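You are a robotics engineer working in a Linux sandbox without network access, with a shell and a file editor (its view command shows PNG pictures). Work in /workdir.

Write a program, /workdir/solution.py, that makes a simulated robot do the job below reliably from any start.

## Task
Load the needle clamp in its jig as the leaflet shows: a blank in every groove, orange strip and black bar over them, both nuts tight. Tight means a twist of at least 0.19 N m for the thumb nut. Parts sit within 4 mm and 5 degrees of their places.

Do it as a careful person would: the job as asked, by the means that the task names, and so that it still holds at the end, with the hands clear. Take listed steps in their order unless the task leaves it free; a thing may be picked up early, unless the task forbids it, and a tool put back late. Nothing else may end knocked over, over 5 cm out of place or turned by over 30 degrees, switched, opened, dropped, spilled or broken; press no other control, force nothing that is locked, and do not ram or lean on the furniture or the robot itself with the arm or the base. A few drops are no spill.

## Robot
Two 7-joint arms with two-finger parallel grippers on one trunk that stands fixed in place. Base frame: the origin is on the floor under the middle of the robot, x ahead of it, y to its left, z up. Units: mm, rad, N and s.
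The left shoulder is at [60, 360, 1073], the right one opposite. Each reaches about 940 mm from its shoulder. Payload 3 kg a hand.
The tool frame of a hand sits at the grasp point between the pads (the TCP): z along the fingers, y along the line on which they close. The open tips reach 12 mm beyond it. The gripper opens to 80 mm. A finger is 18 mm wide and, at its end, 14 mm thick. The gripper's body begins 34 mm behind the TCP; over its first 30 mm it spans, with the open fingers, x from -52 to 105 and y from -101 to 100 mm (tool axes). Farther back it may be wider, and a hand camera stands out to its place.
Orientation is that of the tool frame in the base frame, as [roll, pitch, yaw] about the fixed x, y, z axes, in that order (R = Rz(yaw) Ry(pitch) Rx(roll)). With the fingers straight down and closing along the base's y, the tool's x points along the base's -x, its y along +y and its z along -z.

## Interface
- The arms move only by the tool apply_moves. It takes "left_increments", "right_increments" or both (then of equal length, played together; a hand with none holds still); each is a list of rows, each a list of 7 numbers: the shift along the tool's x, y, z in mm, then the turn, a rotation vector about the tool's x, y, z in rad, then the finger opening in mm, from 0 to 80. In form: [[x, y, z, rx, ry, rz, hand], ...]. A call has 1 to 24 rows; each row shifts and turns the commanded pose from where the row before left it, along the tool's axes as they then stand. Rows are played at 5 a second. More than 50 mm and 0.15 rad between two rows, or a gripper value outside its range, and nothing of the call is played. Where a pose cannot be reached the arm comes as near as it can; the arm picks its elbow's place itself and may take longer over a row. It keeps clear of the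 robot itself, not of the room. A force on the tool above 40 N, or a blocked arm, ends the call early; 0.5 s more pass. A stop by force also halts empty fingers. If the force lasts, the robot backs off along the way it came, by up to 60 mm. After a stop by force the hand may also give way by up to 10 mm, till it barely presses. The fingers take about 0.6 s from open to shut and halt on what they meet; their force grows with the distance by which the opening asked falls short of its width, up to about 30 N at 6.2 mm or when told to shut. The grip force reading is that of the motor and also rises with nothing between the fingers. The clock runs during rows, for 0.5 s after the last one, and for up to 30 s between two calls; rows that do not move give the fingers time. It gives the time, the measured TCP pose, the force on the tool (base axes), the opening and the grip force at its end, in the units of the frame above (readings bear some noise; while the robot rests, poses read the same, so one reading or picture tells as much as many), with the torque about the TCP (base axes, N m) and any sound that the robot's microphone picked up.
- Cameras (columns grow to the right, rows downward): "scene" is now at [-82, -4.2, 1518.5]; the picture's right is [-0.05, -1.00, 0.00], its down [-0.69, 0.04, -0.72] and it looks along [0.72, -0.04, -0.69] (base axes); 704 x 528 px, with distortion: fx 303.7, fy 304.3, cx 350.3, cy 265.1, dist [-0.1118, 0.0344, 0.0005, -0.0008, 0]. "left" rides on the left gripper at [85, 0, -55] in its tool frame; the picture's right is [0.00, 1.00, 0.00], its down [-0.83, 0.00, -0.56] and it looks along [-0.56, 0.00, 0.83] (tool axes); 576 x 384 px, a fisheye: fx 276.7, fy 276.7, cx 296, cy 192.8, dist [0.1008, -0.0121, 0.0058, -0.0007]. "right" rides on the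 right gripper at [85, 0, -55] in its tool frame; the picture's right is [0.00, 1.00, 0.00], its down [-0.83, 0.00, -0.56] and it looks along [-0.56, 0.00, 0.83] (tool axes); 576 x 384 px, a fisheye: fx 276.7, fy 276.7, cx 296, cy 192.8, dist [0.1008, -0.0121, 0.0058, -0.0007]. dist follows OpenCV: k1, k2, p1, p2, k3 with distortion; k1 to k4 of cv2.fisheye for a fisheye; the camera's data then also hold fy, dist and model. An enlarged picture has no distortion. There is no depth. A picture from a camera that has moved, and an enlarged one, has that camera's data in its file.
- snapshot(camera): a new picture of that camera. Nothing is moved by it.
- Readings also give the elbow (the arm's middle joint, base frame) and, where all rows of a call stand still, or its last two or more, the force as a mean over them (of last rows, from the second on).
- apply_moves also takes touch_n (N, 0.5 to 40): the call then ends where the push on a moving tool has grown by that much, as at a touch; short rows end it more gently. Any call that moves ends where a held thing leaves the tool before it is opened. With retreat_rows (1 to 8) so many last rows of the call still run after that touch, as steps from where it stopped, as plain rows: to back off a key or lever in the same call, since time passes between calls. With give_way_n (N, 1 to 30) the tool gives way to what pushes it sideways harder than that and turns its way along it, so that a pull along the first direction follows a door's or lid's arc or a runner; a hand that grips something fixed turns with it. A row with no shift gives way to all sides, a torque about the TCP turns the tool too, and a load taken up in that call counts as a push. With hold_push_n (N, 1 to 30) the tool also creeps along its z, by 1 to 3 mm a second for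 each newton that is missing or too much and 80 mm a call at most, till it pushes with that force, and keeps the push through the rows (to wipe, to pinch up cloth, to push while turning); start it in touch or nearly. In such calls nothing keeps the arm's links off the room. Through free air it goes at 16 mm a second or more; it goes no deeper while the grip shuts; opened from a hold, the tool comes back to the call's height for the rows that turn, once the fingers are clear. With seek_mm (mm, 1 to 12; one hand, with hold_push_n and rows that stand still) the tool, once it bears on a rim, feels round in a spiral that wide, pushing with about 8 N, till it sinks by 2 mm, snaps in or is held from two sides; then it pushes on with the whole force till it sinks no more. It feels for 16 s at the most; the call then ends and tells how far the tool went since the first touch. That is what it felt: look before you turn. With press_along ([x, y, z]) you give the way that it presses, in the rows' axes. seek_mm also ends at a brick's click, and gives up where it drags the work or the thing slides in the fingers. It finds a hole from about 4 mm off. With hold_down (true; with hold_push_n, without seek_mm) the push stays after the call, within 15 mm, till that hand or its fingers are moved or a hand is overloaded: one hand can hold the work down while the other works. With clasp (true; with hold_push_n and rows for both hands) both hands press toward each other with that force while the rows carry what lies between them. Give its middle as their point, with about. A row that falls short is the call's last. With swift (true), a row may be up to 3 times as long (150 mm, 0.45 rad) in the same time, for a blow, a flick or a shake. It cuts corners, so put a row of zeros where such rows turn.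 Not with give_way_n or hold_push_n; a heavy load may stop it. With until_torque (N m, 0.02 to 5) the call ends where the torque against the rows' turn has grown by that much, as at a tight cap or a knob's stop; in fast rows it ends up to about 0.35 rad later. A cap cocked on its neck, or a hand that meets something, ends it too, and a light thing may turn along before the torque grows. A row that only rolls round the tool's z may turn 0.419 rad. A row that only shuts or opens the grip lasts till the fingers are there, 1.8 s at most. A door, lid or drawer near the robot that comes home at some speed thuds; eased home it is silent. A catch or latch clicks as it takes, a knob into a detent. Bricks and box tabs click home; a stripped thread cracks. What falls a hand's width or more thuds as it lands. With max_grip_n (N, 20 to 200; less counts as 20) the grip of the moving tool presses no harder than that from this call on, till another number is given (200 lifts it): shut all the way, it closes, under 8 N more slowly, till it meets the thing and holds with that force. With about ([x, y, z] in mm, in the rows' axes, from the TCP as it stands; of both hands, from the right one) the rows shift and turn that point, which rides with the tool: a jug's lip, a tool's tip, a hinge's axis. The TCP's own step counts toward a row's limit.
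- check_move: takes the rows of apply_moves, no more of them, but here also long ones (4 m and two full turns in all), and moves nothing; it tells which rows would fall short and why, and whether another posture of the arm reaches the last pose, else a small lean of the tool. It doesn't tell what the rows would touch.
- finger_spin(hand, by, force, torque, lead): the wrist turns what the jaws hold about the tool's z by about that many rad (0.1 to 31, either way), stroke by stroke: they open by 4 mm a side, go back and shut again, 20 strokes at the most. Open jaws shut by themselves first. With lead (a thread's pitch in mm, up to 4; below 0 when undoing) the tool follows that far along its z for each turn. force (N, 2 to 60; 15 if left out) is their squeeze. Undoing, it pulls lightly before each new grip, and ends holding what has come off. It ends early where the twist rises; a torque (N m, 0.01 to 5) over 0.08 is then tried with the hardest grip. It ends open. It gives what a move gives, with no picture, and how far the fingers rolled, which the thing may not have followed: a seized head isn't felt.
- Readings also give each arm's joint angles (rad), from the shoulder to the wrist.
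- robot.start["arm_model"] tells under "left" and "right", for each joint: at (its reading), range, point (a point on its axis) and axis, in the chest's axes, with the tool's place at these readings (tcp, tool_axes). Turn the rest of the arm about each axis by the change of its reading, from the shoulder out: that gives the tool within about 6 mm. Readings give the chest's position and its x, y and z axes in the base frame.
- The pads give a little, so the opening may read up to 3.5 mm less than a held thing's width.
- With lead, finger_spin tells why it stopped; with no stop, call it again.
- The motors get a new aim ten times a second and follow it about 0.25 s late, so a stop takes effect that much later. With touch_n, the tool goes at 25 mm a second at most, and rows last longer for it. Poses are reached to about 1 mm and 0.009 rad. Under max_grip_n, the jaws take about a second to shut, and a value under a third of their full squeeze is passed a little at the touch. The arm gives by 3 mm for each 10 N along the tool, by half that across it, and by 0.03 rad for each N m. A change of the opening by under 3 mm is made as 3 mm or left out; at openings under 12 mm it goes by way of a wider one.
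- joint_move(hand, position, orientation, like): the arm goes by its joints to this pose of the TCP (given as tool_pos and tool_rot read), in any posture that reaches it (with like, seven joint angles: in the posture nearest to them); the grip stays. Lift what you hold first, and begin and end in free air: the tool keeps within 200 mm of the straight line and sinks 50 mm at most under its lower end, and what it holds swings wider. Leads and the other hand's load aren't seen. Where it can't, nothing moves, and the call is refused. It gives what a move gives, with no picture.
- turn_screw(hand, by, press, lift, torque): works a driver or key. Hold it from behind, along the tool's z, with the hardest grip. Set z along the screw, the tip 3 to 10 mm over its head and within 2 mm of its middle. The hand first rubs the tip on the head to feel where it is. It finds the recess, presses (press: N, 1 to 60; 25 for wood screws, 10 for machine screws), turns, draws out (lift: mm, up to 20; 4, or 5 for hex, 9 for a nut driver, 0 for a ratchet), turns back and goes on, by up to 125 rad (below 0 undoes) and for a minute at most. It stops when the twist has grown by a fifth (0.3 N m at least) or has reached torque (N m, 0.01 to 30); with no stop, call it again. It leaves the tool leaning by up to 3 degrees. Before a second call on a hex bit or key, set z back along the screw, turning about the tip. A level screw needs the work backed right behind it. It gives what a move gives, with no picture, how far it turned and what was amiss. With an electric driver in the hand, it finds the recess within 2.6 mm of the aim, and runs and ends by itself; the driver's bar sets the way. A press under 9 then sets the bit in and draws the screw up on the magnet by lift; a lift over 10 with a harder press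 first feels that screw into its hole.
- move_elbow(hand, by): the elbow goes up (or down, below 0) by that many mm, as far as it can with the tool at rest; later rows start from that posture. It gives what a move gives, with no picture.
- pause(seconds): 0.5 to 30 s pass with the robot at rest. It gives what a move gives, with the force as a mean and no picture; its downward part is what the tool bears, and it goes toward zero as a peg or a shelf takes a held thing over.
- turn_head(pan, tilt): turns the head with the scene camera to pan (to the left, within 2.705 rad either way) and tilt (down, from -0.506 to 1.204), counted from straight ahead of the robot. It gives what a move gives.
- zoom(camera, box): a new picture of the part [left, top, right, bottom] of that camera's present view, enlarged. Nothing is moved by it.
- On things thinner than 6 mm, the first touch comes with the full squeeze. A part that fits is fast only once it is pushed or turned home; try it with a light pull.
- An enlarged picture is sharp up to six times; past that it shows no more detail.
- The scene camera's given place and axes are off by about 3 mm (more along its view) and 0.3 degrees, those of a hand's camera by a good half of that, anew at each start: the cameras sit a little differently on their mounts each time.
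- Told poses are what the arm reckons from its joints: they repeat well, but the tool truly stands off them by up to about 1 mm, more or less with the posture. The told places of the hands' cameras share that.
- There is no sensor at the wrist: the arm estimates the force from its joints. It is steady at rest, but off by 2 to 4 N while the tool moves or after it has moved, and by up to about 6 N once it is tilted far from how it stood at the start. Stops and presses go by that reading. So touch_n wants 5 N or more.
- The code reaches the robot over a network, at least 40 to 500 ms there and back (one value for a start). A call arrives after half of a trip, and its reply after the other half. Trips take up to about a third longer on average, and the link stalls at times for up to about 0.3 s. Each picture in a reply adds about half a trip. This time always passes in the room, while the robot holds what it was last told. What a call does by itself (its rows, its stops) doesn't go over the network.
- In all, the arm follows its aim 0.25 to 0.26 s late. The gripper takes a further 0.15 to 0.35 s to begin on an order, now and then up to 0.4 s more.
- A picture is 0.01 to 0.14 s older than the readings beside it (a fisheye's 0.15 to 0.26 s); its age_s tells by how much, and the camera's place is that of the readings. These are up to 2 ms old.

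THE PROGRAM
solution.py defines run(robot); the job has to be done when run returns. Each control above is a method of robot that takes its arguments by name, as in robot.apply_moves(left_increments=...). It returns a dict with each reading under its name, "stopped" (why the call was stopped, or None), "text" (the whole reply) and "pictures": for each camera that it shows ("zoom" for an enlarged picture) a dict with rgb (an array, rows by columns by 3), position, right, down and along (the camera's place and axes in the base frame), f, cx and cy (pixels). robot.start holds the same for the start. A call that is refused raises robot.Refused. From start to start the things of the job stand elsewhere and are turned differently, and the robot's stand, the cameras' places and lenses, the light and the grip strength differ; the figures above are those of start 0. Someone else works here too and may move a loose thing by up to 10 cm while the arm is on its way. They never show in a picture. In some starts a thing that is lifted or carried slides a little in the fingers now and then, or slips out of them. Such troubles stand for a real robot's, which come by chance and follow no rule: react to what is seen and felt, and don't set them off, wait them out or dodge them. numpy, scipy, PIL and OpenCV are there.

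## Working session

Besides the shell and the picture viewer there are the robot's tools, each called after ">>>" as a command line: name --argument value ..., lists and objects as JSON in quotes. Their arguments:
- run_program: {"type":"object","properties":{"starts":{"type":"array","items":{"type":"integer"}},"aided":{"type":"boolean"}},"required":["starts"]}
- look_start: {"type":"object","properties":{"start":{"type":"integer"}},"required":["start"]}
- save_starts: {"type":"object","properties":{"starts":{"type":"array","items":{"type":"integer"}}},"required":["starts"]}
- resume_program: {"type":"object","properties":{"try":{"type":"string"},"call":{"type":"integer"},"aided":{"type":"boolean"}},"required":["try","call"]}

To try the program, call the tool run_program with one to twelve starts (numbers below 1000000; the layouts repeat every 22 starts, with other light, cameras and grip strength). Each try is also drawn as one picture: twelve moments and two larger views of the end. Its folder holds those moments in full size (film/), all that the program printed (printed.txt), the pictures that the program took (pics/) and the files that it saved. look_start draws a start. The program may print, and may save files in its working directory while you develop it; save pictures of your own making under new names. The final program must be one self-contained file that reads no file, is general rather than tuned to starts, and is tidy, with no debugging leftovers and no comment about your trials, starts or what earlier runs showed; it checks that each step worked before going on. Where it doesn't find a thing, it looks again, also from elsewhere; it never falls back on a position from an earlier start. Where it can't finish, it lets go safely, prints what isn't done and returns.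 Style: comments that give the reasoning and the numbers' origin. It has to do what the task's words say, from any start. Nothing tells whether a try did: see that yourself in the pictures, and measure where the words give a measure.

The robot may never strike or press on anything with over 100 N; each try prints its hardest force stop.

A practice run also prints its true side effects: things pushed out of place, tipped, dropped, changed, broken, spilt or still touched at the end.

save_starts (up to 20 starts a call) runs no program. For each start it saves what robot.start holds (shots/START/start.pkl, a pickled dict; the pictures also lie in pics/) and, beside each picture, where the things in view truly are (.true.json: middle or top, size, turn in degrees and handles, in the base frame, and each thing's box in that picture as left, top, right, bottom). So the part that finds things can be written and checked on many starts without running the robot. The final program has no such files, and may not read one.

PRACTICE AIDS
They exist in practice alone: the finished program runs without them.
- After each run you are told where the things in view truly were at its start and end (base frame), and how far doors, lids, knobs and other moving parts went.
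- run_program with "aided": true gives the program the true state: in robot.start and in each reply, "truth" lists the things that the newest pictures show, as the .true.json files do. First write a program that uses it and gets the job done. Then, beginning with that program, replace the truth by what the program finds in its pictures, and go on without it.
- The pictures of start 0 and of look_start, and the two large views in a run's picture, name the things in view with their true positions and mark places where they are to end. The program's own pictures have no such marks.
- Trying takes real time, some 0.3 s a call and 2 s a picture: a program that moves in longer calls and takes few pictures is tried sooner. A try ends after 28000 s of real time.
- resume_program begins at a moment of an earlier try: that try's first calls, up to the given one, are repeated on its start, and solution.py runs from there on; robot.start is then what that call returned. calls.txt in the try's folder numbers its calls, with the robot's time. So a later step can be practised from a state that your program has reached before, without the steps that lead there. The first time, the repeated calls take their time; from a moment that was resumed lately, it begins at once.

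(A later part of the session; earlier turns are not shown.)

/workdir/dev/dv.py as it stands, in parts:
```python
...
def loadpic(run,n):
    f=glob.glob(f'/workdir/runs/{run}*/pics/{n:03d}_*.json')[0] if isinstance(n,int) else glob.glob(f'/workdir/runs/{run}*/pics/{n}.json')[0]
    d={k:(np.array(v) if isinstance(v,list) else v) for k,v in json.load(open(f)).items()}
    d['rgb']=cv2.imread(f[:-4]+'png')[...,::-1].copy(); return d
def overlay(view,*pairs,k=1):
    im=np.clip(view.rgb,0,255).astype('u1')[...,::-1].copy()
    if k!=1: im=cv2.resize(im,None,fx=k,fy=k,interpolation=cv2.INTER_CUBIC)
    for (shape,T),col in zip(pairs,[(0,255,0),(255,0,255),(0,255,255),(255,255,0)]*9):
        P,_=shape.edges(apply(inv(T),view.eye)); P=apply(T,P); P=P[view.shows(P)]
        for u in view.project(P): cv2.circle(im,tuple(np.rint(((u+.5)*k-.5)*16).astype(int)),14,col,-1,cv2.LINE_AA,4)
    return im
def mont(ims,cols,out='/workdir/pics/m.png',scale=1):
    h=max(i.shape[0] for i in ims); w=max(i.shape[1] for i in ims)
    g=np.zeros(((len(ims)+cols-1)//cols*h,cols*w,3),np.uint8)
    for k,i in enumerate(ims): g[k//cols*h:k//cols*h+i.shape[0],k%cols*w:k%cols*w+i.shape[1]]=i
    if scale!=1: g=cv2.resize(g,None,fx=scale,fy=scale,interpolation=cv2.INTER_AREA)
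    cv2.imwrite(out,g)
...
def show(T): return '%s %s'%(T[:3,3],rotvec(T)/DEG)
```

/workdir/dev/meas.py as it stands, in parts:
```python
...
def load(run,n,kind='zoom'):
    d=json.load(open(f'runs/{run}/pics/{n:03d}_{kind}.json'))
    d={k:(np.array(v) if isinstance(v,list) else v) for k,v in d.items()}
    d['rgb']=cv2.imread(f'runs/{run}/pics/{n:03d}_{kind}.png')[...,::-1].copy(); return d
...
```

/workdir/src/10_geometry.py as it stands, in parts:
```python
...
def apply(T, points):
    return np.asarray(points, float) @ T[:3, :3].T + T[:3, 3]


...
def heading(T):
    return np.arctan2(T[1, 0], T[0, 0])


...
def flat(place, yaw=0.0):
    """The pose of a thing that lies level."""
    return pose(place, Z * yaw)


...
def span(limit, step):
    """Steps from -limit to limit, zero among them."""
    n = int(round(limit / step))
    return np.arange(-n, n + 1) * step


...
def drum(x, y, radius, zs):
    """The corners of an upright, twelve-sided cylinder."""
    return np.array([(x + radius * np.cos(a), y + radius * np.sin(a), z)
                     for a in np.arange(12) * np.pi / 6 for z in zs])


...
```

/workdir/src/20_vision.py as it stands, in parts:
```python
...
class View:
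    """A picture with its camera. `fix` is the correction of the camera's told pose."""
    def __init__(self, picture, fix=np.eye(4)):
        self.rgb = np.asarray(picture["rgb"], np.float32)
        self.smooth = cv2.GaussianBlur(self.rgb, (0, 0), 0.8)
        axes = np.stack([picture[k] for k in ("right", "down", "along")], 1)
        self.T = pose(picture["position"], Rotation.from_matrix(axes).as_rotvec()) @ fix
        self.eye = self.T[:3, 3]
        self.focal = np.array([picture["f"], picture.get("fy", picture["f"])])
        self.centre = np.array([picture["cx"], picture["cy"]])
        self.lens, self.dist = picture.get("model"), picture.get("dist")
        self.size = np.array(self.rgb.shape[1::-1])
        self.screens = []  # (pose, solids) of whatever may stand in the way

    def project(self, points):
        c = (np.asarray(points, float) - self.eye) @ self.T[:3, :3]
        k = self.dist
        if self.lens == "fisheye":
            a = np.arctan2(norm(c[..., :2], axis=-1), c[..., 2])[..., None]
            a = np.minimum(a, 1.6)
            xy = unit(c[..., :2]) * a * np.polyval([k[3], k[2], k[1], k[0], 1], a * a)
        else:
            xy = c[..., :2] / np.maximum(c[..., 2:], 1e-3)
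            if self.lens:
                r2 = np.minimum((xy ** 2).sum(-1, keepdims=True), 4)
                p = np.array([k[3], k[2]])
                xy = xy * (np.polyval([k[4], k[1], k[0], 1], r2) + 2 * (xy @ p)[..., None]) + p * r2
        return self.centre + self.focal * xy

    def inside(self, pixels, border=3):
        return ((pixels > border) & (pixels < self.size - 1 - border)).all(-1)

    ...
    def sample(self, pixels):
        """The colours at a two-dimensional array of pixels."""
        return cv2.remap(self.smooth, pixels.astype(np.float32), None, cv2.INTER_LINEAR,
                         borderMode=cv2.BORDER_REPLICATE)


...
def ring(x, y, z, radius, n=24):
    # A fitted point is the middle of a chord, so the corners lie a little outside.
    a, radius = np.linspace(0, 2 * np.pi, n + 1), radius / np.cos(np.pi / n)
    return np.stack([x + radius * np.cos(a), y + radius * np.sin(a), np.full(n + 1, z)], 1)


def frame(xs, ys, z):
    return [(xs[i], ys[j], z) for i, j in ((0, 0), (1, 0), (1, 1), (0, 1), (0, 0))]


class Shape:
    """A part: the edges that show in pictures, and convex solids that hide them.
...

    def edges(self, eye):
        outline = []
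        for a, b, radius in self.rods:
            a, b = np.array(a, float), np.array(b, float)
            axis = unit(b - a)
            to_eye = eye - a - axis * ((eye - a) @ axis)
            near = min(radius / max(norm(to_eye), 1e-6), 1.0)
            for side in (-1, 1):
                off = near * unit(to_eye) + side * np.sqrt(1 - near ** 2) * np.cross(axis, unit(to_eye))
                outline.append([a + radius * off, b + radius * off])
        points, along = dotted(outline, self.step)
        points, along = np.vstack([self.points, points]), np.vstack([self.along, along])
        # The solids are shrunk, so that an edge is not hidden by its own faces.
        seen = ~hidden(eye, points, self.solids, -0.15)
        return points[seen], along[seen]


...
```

```bash
cd /workdir; cat > src/30_parts.py <<'EOF'
# ---------------------------------------------------------------------------
# The parts, as measured in close-up pictures. Each has its origin in the middle
# of its underside, x across the clamp (away from the comb), y along it, z up.
# ---------------------------------------------------------------------------

SIDES = (-1, 1)
PITCH = 18.0
GROOVES = PITCH * (np.arange(10) - 4.5)
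STUDS = np.array([[-9.0, -110.0], [-9.0, 110.0]])
STUD_TOP = 42.0
PLATE = 8.0  # thickness of the jig's plate
BLANK_RADIUS = 1.6
BLANK_SEAT = np.array([-40.7, 0.0, 12.0 + BLANK_RADIUS])  # midway between the two end stops
STRIP_SEAT = 15.2  # height of the blanks' tops in the jaw
STRIP_THICK, BAR_THICK = 6.0, 10.0
NUT_RADIUS, NUT_HEIGHT = 12.9, 13.0
CARRIER = 20.0  # the pallet and the rest hold their parts this high over the table


def teeth(xs, flank, crest):
    """Edges and solids of a row of V notches, whose floors lie 12 mm high."""
    lines, solids = [], []
    for y, s in itertools.product(GROOVES, SIDES):
        foot, top = y + s * flank, y + s * crest
        lines += [[(x, top, 20) for x in xs], [(x, foot, 12) for x in xs]]
        lines += [[(x, foot, 12), (x, top, 20)] for x in xs]
    for y in np.append(GROOVES - PITCH / 2, 90):
        wide, narrow = (np.clip([y - PITCH / 2 + d, y + PITCH / 2 - d], -90, 90) for d in (flank, crest))
        solids.append(np.vstack([box(xs, wide, [12]), box(xs, narrow, [20])]))
    return lines, solids


def jig_shape():
    """The origin is the middle of the pocket's floor."""
    lines, solids = teeth((-101.9, -88.7), 1.35, 7.2)
    lines += [frame((-108.8, -104.75), (-90, 90), 20), frame((-119.3, 44.3), (-149.7, 149.7), 0),
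              [(-108.8, -90, 0), (-108.8, 90, 0)]]
    solids += [box((-108.8, -104.75), (-90, 90), (0, 20)), box((-104.8, -88.7), (-90, 90), (0, 12)),
               box((-119.5, 44.5), (-150, 150), (-PLATE, 0))]
    for s in SIDES:
        for xs, ys in (((-36.2, -28.6), (97.6, 122)), ((28.6, 36.2), (97.6, 122)), ((-26.3, 26.3), (127.5, 137.2))):
            lines.append(frame(xs, s * np.array(ys), 8))
            solids.append(box(xs, s * np.array(ys), (0, 8)))
    return Shape(lines, solids)


def jaw_shape():
    lines, solids = teeth((8.6, 21.4), 1.15, 7.4)
    lines += [frame((-26, 26), (-125, 125), 0), frame((23.4, 26), (-90, 90), 20)]
    solids += [box((-26, 26), (-125, 125), (0, 12)), box((23.4, 26), (-90, 90), (12, 20))]
    for y, s in itertools.product(GROOVES, SIDES):
        lines += [[(-26, y + s * half, z), (6, y + s * half, z)] for half, z in ((1.15, 12), (3.4, 15))]
    for y in np.append(GROOVES - PITCH / 2, 90):
        solids.append(box((-26, 6), np.clip([y - 5.6, y + 5.6], -90, 90), (12, 15)))
    rods = []
    for s, (x, y) in zip(SIDES, STUDS):
        lines += [[(-26, s * 90, 12), (-26, s * 125, 12), (26, s * 125, 12), (26, s * 90, 12)],
                  frame((-24, 6), (s * 94.2, s * 125), 15), [(23.4, s * 90, 12), (23.4, s * 90, 20)],
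                  [(26, s * 90, 12), (26, s * 90, 20)]]
        solids += [box((-24, 6), (s * 94.2, s * 125), (12, 15)), drum(x, y, 2.9, (15, STUD_TOP - 1))]
        rods.append(((x, y, 16), (x, y, STUD_TOP - 1), 2.9))
        lines.append(ring(x, y, STUD_TOP, 2.05, 8))
    return Shape(lines, solids, rods)


def plank_shape(thick):
    """The strip or the bar: a flat with a 7.5 mm hole for each stud."""
    lines = [frame((-14, 14), (-122, 122), z) for z in (0, thick)]
    lines += [ring(0, y, thick, 3.75) for y in STUDS[:, 1]]
    lines += [[(x, y, 0), (x, y, thick)] for x in (-14, 14) for y in (-122, 122)]
    return Shape(lines, [box((-14, 14), (-122, 122), (0, thick))], step=1.5)


def nut_shape():
    """A knurled wheel on a short boss."""
    lines = [ring(0, 0, NUT_HEIGHT - 0.5, NUT_RADIUS - 0.2, 48), ring(0, 0, 2.3, NUT_RADIUS - 0.1, 48),
             ring(0, 0, NUT_HEIGHT, 3.3)]
    rods = [((0, 0, 3), (0, 0, NUT_HEIGHT - 1), NUT_RADIUS)]
    return Shape(lines, [drum(0, 0, NUT_RADIUS - 0.2, (2.3, NUT_HEIGHT - 0.5))], rods, step=1.0)


def blank_shape():
    """The origin is its centre; it lies along x."""
    r = BLANK_RADIUS
    a = np.linspace(0, 2 * np.pi, 13)
    ends = [np.stack([np.full(13, 59.8 * s), r * np.cos(a), r * np.sin(a)], 1) for s in SIDES]
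    return Shape(ends, [np.vstack(ends)], [((-59, 0, 0), (59, 0, 0), r)], step=1.5)


JIG, JAW, NUT, BLANK = jig_shape(), jaw_shape(), nut_shape(), blank_shape()
STRIP, BAR = plank_shape(STRIP_THICK), plank_shape(BAR_THICK)


# ---------------------------------------------------------------------------
# The hand, in its tool frame, as measured in pictures of it.
# ---------------------------------------------------------------------------

TIP = 12.0
CAMERA = np.array([85.0, 0.0, -55.0])


def pad_shape(opening):
    """The outlines of the two black pads, as the hand's own camera sees them."""
    outlines = ([(6.4, 0.3, 11.55), (6.4, 9, 11.55)],
                [(-8.4, 8, -5.35), (-8.4, 0, -5.35), (-8.7, 0, 1.1)],
                [(-8.85, 0, 5.75), (-8.6, 0, 8.8), (-6.75, 0, 11.05), (-2.2, 0, 12.15)],
                [(2.25, 0, 12.15), (6.4, 0, 11.55)],
                [(8.7, 9.4, -5.35), (8.7, 9.3, 7)],
                [(8.1, 8.2, -5.4), (-8.5, 8.2, -5.4)])
    return Shape([(np.array(line) + Y * opening / 2) * (1, s, 1) for s in SIDES for line in outlines], [], step=0.8)


def hand_corners(opening):
    """The hand as convex solids: the fingers first, then the rest."""
    solids = []
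    for s in SIDES:
        def across(*ys):
            return s * (opening / 2 + np.array(ys))
        solids.append(np.vstack([box((-9, 9), across(0, 15), (-5.5, 9)), box((-6, 6), across(0, 14.5), [TIP])]))
        solids.append(np.vstack([box((-9, 9), across(8, 15), [-5.5]), box((-10.5, 10.5), across(18, 26), [-24])]))
        solids.append(box((-10.5, 10.5), across(10, 26), (-34, -24)))
    body = np.vstack([box((-17, 17), (-93, 93), [-34]), box((-21, 21), (-101, 101), [-42]),
                      box((-32, 32), (-104, 104), [-110])])
    camera = np.array([(x, y, z) for x, z in ((89, -47), (108, -68), (92, -84), (70, -60)) for y in (-14, 14)])
    stalk = np.array([(x, y, z) for x, z in ((80, -66), (80, -80), (25, -88), (25, -102)) for y in (-7, 7)])
    return solids + [body, box((-52, -26), (-17, 17), (-83, -42)), drum(0, 0, 46, (-100, -230)), camera, stalk]


EOF
cat > /tmp/g.py <<'EOF'
import sys,time; sys.path.insert(0,'dev')
from dv import *
fix=pickle.load(open('/tmp/fix6.pkl','rb'))
V={n:View(loadpic('004',n),fix['right' if n<35 else 'left']) for n in(13,15,17,21,23,27,28,30,33,34,36,37,40,41)}
S=[3,3,3,0,0,.02]
ims=[]
def go(ns,sh,T,S=S):
    t=time.time();T,q=fit([V[n] for n in ns],sh,T,S); print(ns,show(T),round(q,2),'%.2fs'%(time.time()-t)); return T
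Tj=go((13,15,17,21,23),JAW,flat((654,-393,740),4*DEG))
for n in(13,15,17,21,23):
    T=go((n,),JAW,Tj)
    if n in(13,23): ims.append(overlay(V[n],(JAW,T)))
Tg=go((27,28,30),JIG,flat((817.7,-50,748)))
for n in(27,28,30,40,41):
    T=go((n,),JIG,Tg)
    if n in(27,): ims.append(overlay(V[n],(JIG,T)))
T=go((33,),NUT,flat((910,-332,740)),[3,3,3,0,0,0]); ims.append(overlay(V[33],(NUT,T),k=3)[576:1152,630:1206])
T=go((34,),STRIP,flat((756,-337,760),-1*DEG));T2=go((34,),BAR,flat((815,-338,760),-1*DEG)); ims.append(overlay(V[34],(STRIP,T),(BAR,T2)))
L=[(BLANK,go((36,37),BLANK,flat((x,y,761.6),-17*DEG),[3,3,3,0,.01,.02])) for x,y in((781,282),(776,264),(785,299))]
ims.append(overlay(V[37],*L))
mont(ims,3)
EOF
python3 /tmp/g.py
```

```text
(13, 15, 17, 21, 23) [ 653.57 -393.1   740.14] [-0.  -0.   3.9] 0.69 0.57s
(13,) [ 654.44 -393.35  739.27] [-0.   -0.    3.97] 0.92 0.11s
(15,) [ 654.24 -393.17  739.52] [-0.   -0.    3.95] 0.85 0.12s
(17,) [ 654.29 -392.88  739.27] [-0.   -0.    3.92] 0.82 0.11s
(21,) [ 653.57 -392.72  738.36] [-0.   -0.    3.83] 0.98 0.11s
(23,) [ 653.61 -393.15  739.1 ] [-0.   -0.    3.99] 0.87 0.11s
(27, 28, 30) [817.11 -49.83 748.71] [-0.    0.   -0.09] 0.72 0.22s
(27,) [817.25 -50.02 748.44] [-0.    0.   -0.03] 0.88 0.07s
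(28,) [816.51 -49.73 749.48] [-0.   0.   0.1] 0.82 0.07s
(30,) [817.17 -49.31 748.73] [-0.    0.    0.05] 0.67 0.08s
(40,) [817.21 -50.43 749.86] [-0.    0.    0.04] 0.91 0.06s
(41,) [818.07 -51.31 748.58] [-0.    0.   -0.25] 0.51 0.06s
(33,) [ 908.81 -332.53  740.69] [-0. -0. -0.] 0.83 0.02s
(34,) [ 755.71 -336.34  759.16] [-0.    0.   -0.85] 1.0 0.01s
(34,) [ 818.31 -335.74  756.57] [-0.   -0.   -1.02] 1.0 0.01s
(36, 37) [781.87 281.53 760.62] [ -0.06  -0.37 -16.77] 0.81 0.02s
(36, 37) [777.59 263.82 760.59] [ -0.06  -0.38 -16.76] 0.83 0.02s
(36, 37) [786.01 299.22 760.86] [ -0.03  -0.21 -16.81] 0.65 0.02s
```

View /workdir/pics/m.png

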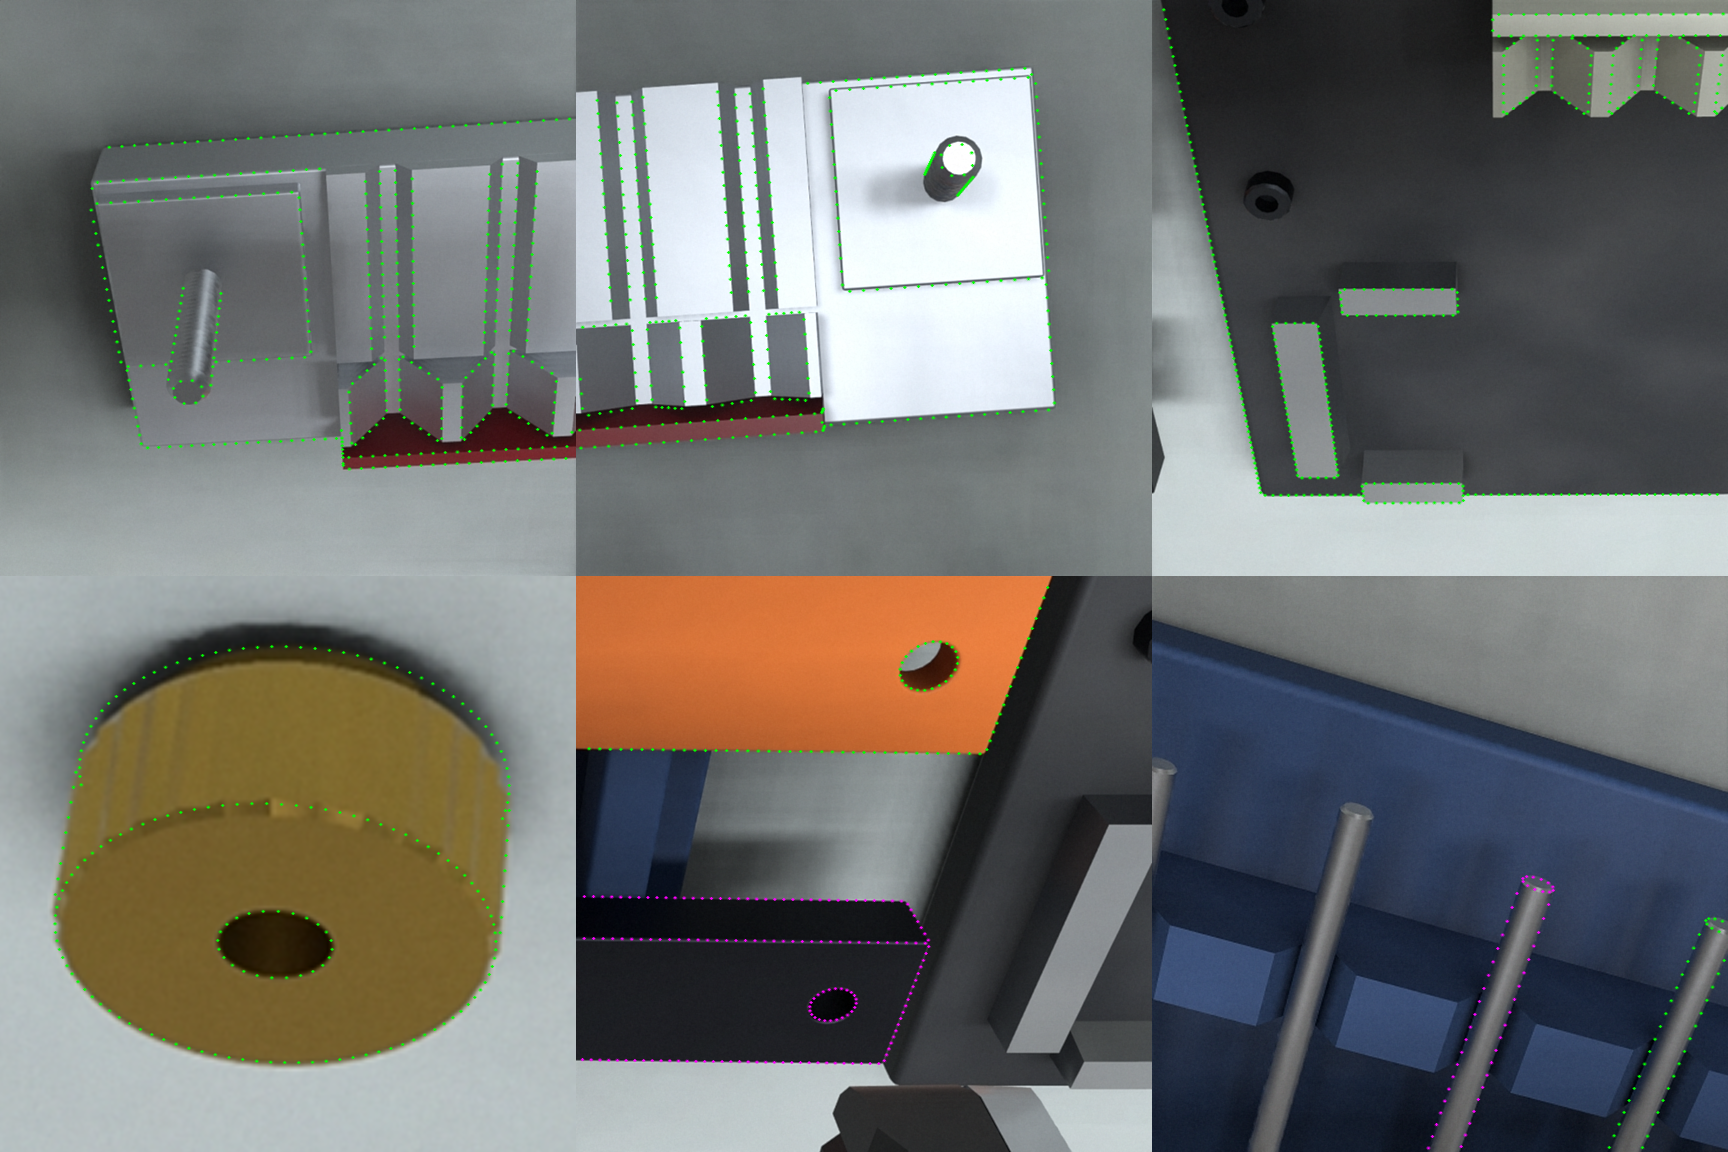

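```bash
cd /workdir; cat > /tmp/h.py <<'EOF'
import sys,time; sys.path.insert(0,'dev')
from dv import *
fix=pickle.load(open('/tmp/fix6.pkl','rb'))
A=View(loadpic('003',16),fix['left']);B=View(loadpic('004',36),fix['left']);C=View(loadpic('004',37),fix['left']);D=View(loadpic('003',12),fix['right'])
def onz(w,u,v,z):
    r=w.T[:3,:3]@[*((np.array([u,v])-w.centre)/w.focal),1];return w.eye+r*(z-w.eye[2])/r[2]
P=inv(flat((777.8,272.8,740),-16.8*DEG))
for z in(744,745,746): print(z,[apply(P,onz(A,u,v-1152,z)) for u,v in((176,1328),(531,1435),(451,1650),(116,1556))])
print([apply(P,onz(C,u-1152,v-576,764)) for u,v in((1354,975),(1460,1002),(1434,1072),(1336,1047),(1531,1024),(1636,1050),(1606,1117),(1511,1093))])
print([apply(P,onz(C,u-1152,v-576,z)) for u,v,z in((1152,622,740),(1152,645,745),(1152,852,745),(1356,810,761.6),(1537,884,761.6))])
def rect(v,T,z,xs,ys,s=4):
    gx,gy=np.meshgrid(np.arange(*xs,1/s),np.arange(*ys,1/s),indexing='ij')
    im=v.sample(v.project(apply(T,np.stack([gx,gy,np.full_like(gx,z)],-1))))
    im=np.clip(im*1.6,0,255).astype('u1')[...,::-1].copy()
    for x in range(xs[0],xs[1],10): cv2.line(im,(0,(x-xs[0])*s),(12,(x-xs[0])*s),(0,0,255)); cv2.putText(im,str(x),(13,(x-xs[0])*s+4),0,.35,(0,0,255))
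    for y in range(ys[0],ys[1],10): cv2.line(im,((y-ys[0])*s,0),((y-ys[0])*s,12),(0,0,255)); cv2.putText(im,str(y),((y-ys[0])*s-8,22),0,.35,(0,0,255))
    return im
mont([rect(A,inv(P),24,(-70,70),(-110,110)),rect(D,flat((785.5,-337,740),-.9*DEG),20,(-70,70),(-110,110))],2)
EOF
python3 /tmp/h.py | sed 's/array//g'
```

```text
744 [([-65.06, -99.92,   4.  ]), ([-65.87, 101.74,   4.  ]), ([ 67.05, 102.34,   4.  ]), ([ 67.78, -99.91,   4.  ])]
745 [([-65.06, -99.69,   5.  ]), ([-65.86, 101.23,   5.  ]), ([ 66.58, 101.82,   5.  ]), ([ 67.3 , -99.68,   5.  ])]
746 [([-65.05, -99.46,   6.  ]), ([-65.85, 100.73,   6.  ]), ([ 66.1 , 101.31,   6.  ]), ([ 66.82, -99.45,   6.  ])]
[([-45.  , -23.19,  24.  ]), ([-45.19, -12.65,  24.  ]), ([-37.03, -12.84,  24.  ]), ([-36.93, -22.86,  24.  ]), ([-44.91,  -5.34,  24.  ]), ([-45.18,   5.46,  24.  ]), ([-37.08,   5.28,  24.  ]), ([-36.96,  -4.78,  24.  ])]
[([-64.59, -50.28,   0.  ]), ([-63.95, -49.37,   5.  ]), ([-43.21, -45.39,   5.  ]), ([-59.95, -27.11,  21.6 ]), ([-57.92,  -9.  ,  21.6 ])]
```

View /workdir/pics/m.png

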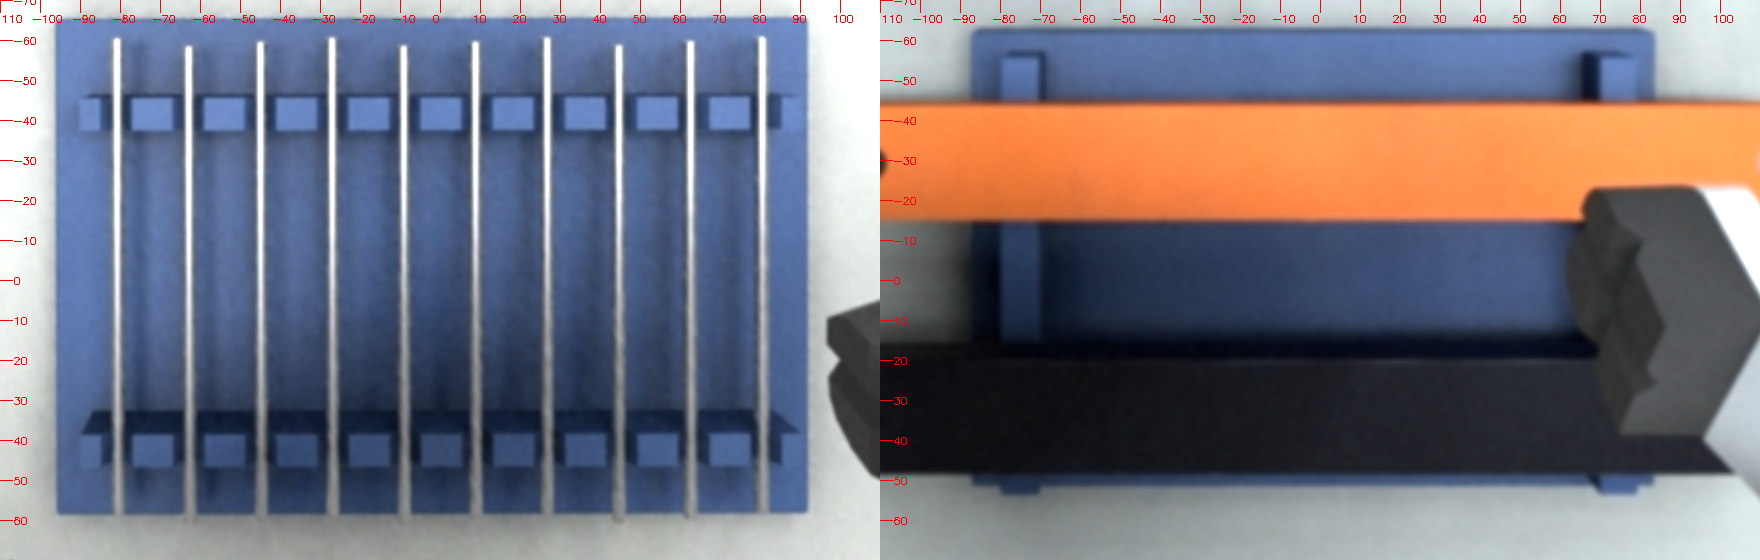

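```bash
cd /workdir; python3 - <<'EOF'
import re
s=open('src/30_parts.py').read()
s=s.replace('''JIG, JAW, NUT, BLANK = jig_shape(), jaw_shape(), nut_shape(), blank_shape()
STRIP, BAR = plank_shape(STRIP_THICK), plank_shape(BAR_THICK)
''','''def pallet_shape():
    lines, solids = [frame((-65.8, 65.8), (-99.8, 99.8), 6)], [box((-66, 66), (-100, 100), (0, 6))]
    for s in SIDES:
        xs = (38 * s, 46 * s)
        solids.append(box(xs, (-90, 90), (6, CARRIER)))
        for y in np.append(GROOVES - PITCH / 2, 90):
            ys = np.clip([y - 5.2, y + 5.2], -90, 90)
            lines.append(frame(xs, ys, 24))
            solids.append(box(xs, ys, (CARRIER, 24)))
    return Shape(lines, solids)


def rest_shape():
    rails = [((-55, 55), (70 * s, 80 * s)) for s in SIDES]
    return Shape([frame((-60, 60), (-90, 90), 6)] + [frame(*rail, CARRIER) for rail in rails],
                 [box((-60, 60), (-90, 90), (0, 6))] + [box(*rail, (6, CARRIER)) for rail in rails])


JIG, JAW, NUT, BLANK = jig_shape(), jaw_shape(), nut_shape(), blank_shape()
STRIP, BAR = plank_shape(STRIP_THICK), plank_shape(BAR_THICK)
PALLET, REST = pallet_shape(), rest_shape()
''')
s=s.replace("2.3, NUT_RADIUS - 0.1, 48","3.2, NUT_RADIUS - 0.1, 48").replace("((0, 0, 3), (0, 0, NUT_HEIGHT - 1)","((0, 0, 3.5), (0, 0, NUT_HEIGHT - 1)").replace("(2.3, NUT_HEIGHT - 0.5)","(3.2, NUT_HEIGHT - 0.5)")
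s=s.replace('''    lines = [frame((-14, 14), (-122, 122), z) for z in (0, thick)]
''','''    # Their edges are bevelled, so the outlines lie a little inside the full size.
    lines = [frame((-13.85, 13.85), (-121.85, 121.85), z) for z in (0.15, thick - 0.15)]
''').replace('''for x in (-14, 14) for y in (-122, 122)]
    return Shape(lines, [box((-14, 14), (-122, 122), (0, thick))], step=1.5)''','''for x in (-13.85, 13.85) for y in (-121.85, 121.85)]
    return Shape(lines, [box((-13.85, 13.85), (-121.85, 121.85), (0.15, thick - 0.15))], step=1.5)''')
open('src/30_parts.py','w').write(s)
s=open('src/20_vision.py').read()
s=s.replace('''    def edges(self, eye):''','''    def joined(self, other, T):
        """This shape with the other one fixed to it at T."""
        both = Shape([], self.corners + [apply(T, c) for c in other.corners],
                     list(self.rods) + [(*apply(T, [a, b]), r) for a, b, r in other.rods], self.step)
        both.points = np.vstack([self.points, apply(T, other.points)])
        both.along = np.vstack([self.along, other.along @ T[:3, :3].T])
        return both

    def edges(self, eye):''')
s=s.replace('''        self.eye = self.T[:3, 3]
''','').replace('''    def project(self, points):''','''    @property
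    def eye(self):
        return self.T[:3, 3]

    def project(self, points):''')
open('src/20_vision.py','w').write(s)
EOF
cat > src/40_spot.py <<'EOF'
# ---------------------------------------------------------------------------
# Spotting parts by colour, in a picture laid flat onto the table.
# ---------------------------------------------------------------------------

AREA = np.array([[440.0, -660.0], [1000.0, 660.0]])  # the corners of what the arms reach


def table_grid(z, step):
    xs, ys = (np.arange(low, high, step) for low, high in AREA.T)
    return np.stack(np.meshgrid(xs, ys, [z], indexing="ij"), -1)[:, :, 0]


def colour_mask(view, colour, table):
    """Which pixels have this colour, judged against the grey of the table top."""
    pixels = view.project(table_grid(table, 10))
    seen = view.sample(pixels)[view.inside(pixels)]
    if len(seen) < 20:
        return np.zeros(view.rgb.shape[:2], np.float32)
    grey = seen[np.ptp(seen, axis=1) <= 0.35 * seen.max(1)]
    grey = grey if len(grey) >= 20 else seen
    white = np.median(grey[grey.sum(1) >= np.median(grey.sum(1))], axis=0)
    r, g, b = np.moveaxis(view.smooth / np.maximum(white, 1), 2, 0)
    warm = (r - b > 0.4 * r) & (r > 0.12)
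    yellow = (g - b) / np.maximum(r - b, 1e-3)  # 0 for red, 1 for yellow
    blue = (b - r > 0.35 * b) & (b > g) & (b > 0.15)
    brightest = np.maximum(np.maximum(r, g), b)
    return {"red": warm & (yellow < 0.17),
            "orange": warm & (yellow > 0.2) & (yellow < 0.54),
            "brass": warm & (yellow > 0.54) & (yellow < 1.0),
            "blue": blue,
            "dark": (brightest < 0.6) & ~blue & ~warm,
            "black": (brightest < 0.27) & ~blue & ~warm}[colour].astype(np.float32)


# For each shape: its colour, the height at which that shows, the patch that has
# it (x from, x to, half the length), and a patch inside it that hasn't.
LOOKS = {
    JIG: ("dark", 0, (-119.5, 44.5, 150), (-109, -85, 90)),
    JAW: ("red", 18, (22, 27, 90), None),
    STRIP: ("orange", 4, (-15, 15, 122), None),
    BAR: ("black", 6, (-15, 15, 122), None),
    NUT: ("brass", 8, (-11, 11, 11), None),
    PALLET: ("blue", 6, (-66, 66, 100), None),
    REST: ("blue", 6, (-60, 60, 90), None),
}


def spot(views, shape, z, table, count=4):
    """Rough poses at height z where the shape's colour patch shows, as (score, pose), best first."""
    colour, height, patch, gap = LOOKS[shape]
    step = 2.0
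    grid = table_grid(z + height, step / 2)
    mask = np.zeros(grid.shape[:2], np.float32)
    for view in views:
        pixels = view.project(grid)
        laid = cv2.remap(colour_mask(view, colour, table), pixels.astype(np.float32), None, cv2.INTER_LINEAR)
        mask = np.maximum(mask, laid * view.inside(pixels))
    mask = cv2.resize(mask, None, fx=0.5, fy=0.5, interpolation=cv2.INTER_AREA)

    reach = span(np.hypot(max(-patch[0], patch[1]), patch[2]) + 12, step)
    u, v = np.meshgrid(reach, reach, indexing="ij")
    half_turn = patch[0] == -patch[1]
    yaws = [0.0] if shape is NUT else np.arange(-90, 90 if half_turn else 270, 2 if shape is JAW else 4) * DEG
    best, best_yaw = np.full(mask.shape, -1, np.float32), np.zeros(mask.shape)
    for yaw in yaws:
        x, y = u * np.cos(yaw) + v * np.sin(yaw), v * np.cos(yaw) - u * np.sin(yaw)

        def within(low, high, half, grow=0):
            return (x >= low - grow) & (x <= high + grow) & (np.abs(y) <= half + grow)

        core, rim = within(*patch), within(*patch, 12) & ~within(*patch, 5)
        kernel = core / core.sum() - rim / rim.sum()
        if gap:
            kernel -= 0.2 * within(*gap) / within(*gap).sum()
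        score = cv2.filter2D(mask, -1, kernel.astype(np.float32), borderType=cv2.BORDER_CONSTANT)
        best_yaw[score > best] = yaw
        best = np.maximum(best, score)

    found = []
    for _ in range(count):
        i, j = np.unravel_index(np.argmax(best), best.shape)
        if best[i, j] < 0.2:
            break
        found.append((float(best[i, j]), flat((*(AREA[0] + step * np.array([i, j]) + 0.5), z), best_yaw[i, j])))
        cv2.circle(best, (int(j), int(i)), int(max(patch[2], 20) / step), -1, -1)
    return found


EOF
cat > /tmp/i.py <<'EOF'
import sys,time; sys.path.insert(0,'dev')
from dv import *
names={JIG:'jig',JAW:'grooved clamp jaw',STRIP:'pressure strip',BAR:'clamp bar',NUT:'thumb nut',PALLET:'blank pallet',REST:'strip rest'}
for s in (0,2,5,6,8,11):
    d=pickle.load(open(f'shots/{s}/start.pkl','rb'))
    for c in('right',):
        v=View(d['pictures'][c]); print('--',s,c)
        for sh,z in((JIG,748),(JAW,740),(STRIP,760),(BAR,760),(NUT,740),(PALLET,740)):
            t=time.time();f=spot([v],sh,z,740)
            print(names[sh][:12],'%.1f'%(time.time()-t),' '.join('%.2f(%d,%d,%d)'%(q,*T[:2,3],heading(T)/DEG) for q,T in f))
EOF
python3 /tmp/i.py
```

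```text
-- 0 right
jig 1.2 0.69(812,-49,2) 0.49(500,-509,-2) 0.40(494,-277,2) 0.40(872,-533,-122)
grooved clam 1.9 0.31(636,-317,12)
pressure str 0.7 0.95(744,-383,-6) 0.44(756,-261,-6) 0.44(738,-505,-2)
clamp bar 0.7 0.91(802,-389,-6) 0.66(490,124,-9) 0.45(884,-543,58) 0.43(814,-267,-6)
thumb nut 0.1 0.90(874,-289,0) 0.89(896,-339,0)
blank pallet 0.8 0.67(704,222,2) 0.31(754,-391,-2) 0.29(706,122,2) 0.24(708,322,-2)
-- 2 right
jig 1.1 0.71(818,-51,-2) 0.33(498,-465,158) 0.31(744,-183,-178) 0.26(710,54,89)
grooved clam 2.1 0.49(614,-397,9) 0.29(676,-463,-170) 0.28(648,-311,-170)
pressure str 0.9 0.95(734,-315,-2) 0.45(740,-193,-2) 0.44(728,-437,-2)
clamp bar 0.8 0.93(790,-317,-2) 0.43(784,-439,-2) 0.41(796,-195,-2) 0.32(920,10,-50)
thumb nut 0.2 0.95(904,-159,0) 0.92(900,-343,0)
blank pallet 0.8 0.75(802,234,2) 0.29(736,-325,-2) 0.29(806,120,2) 0.28(798,336,2)
-- 5 right
jig 1.2 0.68(814,-49,2) 0.45(486,-485,158) 0.38(878,-513,-122) 0.26(734,-249,178)
grooved clam 2.0 0.77(690,-291,180) 0.43(642,-213,0) 0.39(640,-367,-2)
pressure str 0.8 0.98(734,-357,13) 0.45(710,-237,9) 0.44(762,-477,13)
clamp bar 0.8 0.86(790,-343,13) 0.47(896,-467,74) 0.40(766,-223,9) 0.39(914,-67,-70)
thumb nut 0.2 0.94(924,-373,0) 0.94(902,-281,0)
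blank pallet 0.9 0.30(736,-351,9) 0.25(692,184,-42)
-- 6 right
jig 1.2 0.52(812,-57,-2) 0.48(868,-281,134) 0.47(496,-509,-2) 0.43(460,-295,-170)
grooved clam 2.2 
pressure str 0.8 0.38(740,-309,-13) 0.36(764,-189,-9)
clamp bar 0.7 0.37(740,-423,-70) 0.27(832,-341,-13) 0.21(618,-445,-89)
thumb nut 0.1 0.82(904,-335,0) 0.30(884,-339,0)
blank pallet 0.8 
-- 8 right
jig 1.0 0.63(814,-53,-2) 0.49(464,-499,170) 0.47(862,-511,-126) 0.38(518,-359,6)
grooved clam 1.7 0.50(632,-289,13) 0.28(698,-351,-166) 0.28(662,-203,-166)
pressure str 0.6 0.98(736,-353,2) 0.44(732,-231,2) 0.43(738,-475,2)
clamp bar 0.7 0.74(792,-357,2) 0.47(880,-475,66) 0.47(502,48,-6) 0.46(888,-43,-70)
thumb nut 0.1 0.92(878,-355,0) 0.92(862,-263,0)
blank pallet 0.6 0.43(672,226,-6) 0.31(664,126,-2) 0.28(740,-361,2)
-- 11 right
jig 1.0 0.79(816,-53,-2) 0.30(520,-485,166) 0.27(708,-159,-89) 0.26(708,52,89)
grooved clam 1.9 0.52(616,-373,6) 0.30(672,-445,-174) 0.28(658,-293,-176)
pressure str 0.7 0.95(732,-401,13) 0.44(764,-519,13) 0.43(702,-281,13)
clamp bar 0.7 0.94(790,-387,13) 0.43(758,-269,13) 0.41(822,-505,13) 0.35(904,-33,-53)
thumb nut 0.1 0.94(902,-193,0) 0.92(876,-323,0)
blank pallet 0.7 0.39(758,234,-9) 0.31(730,-403,18) 0.29(742,132,-6)
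```

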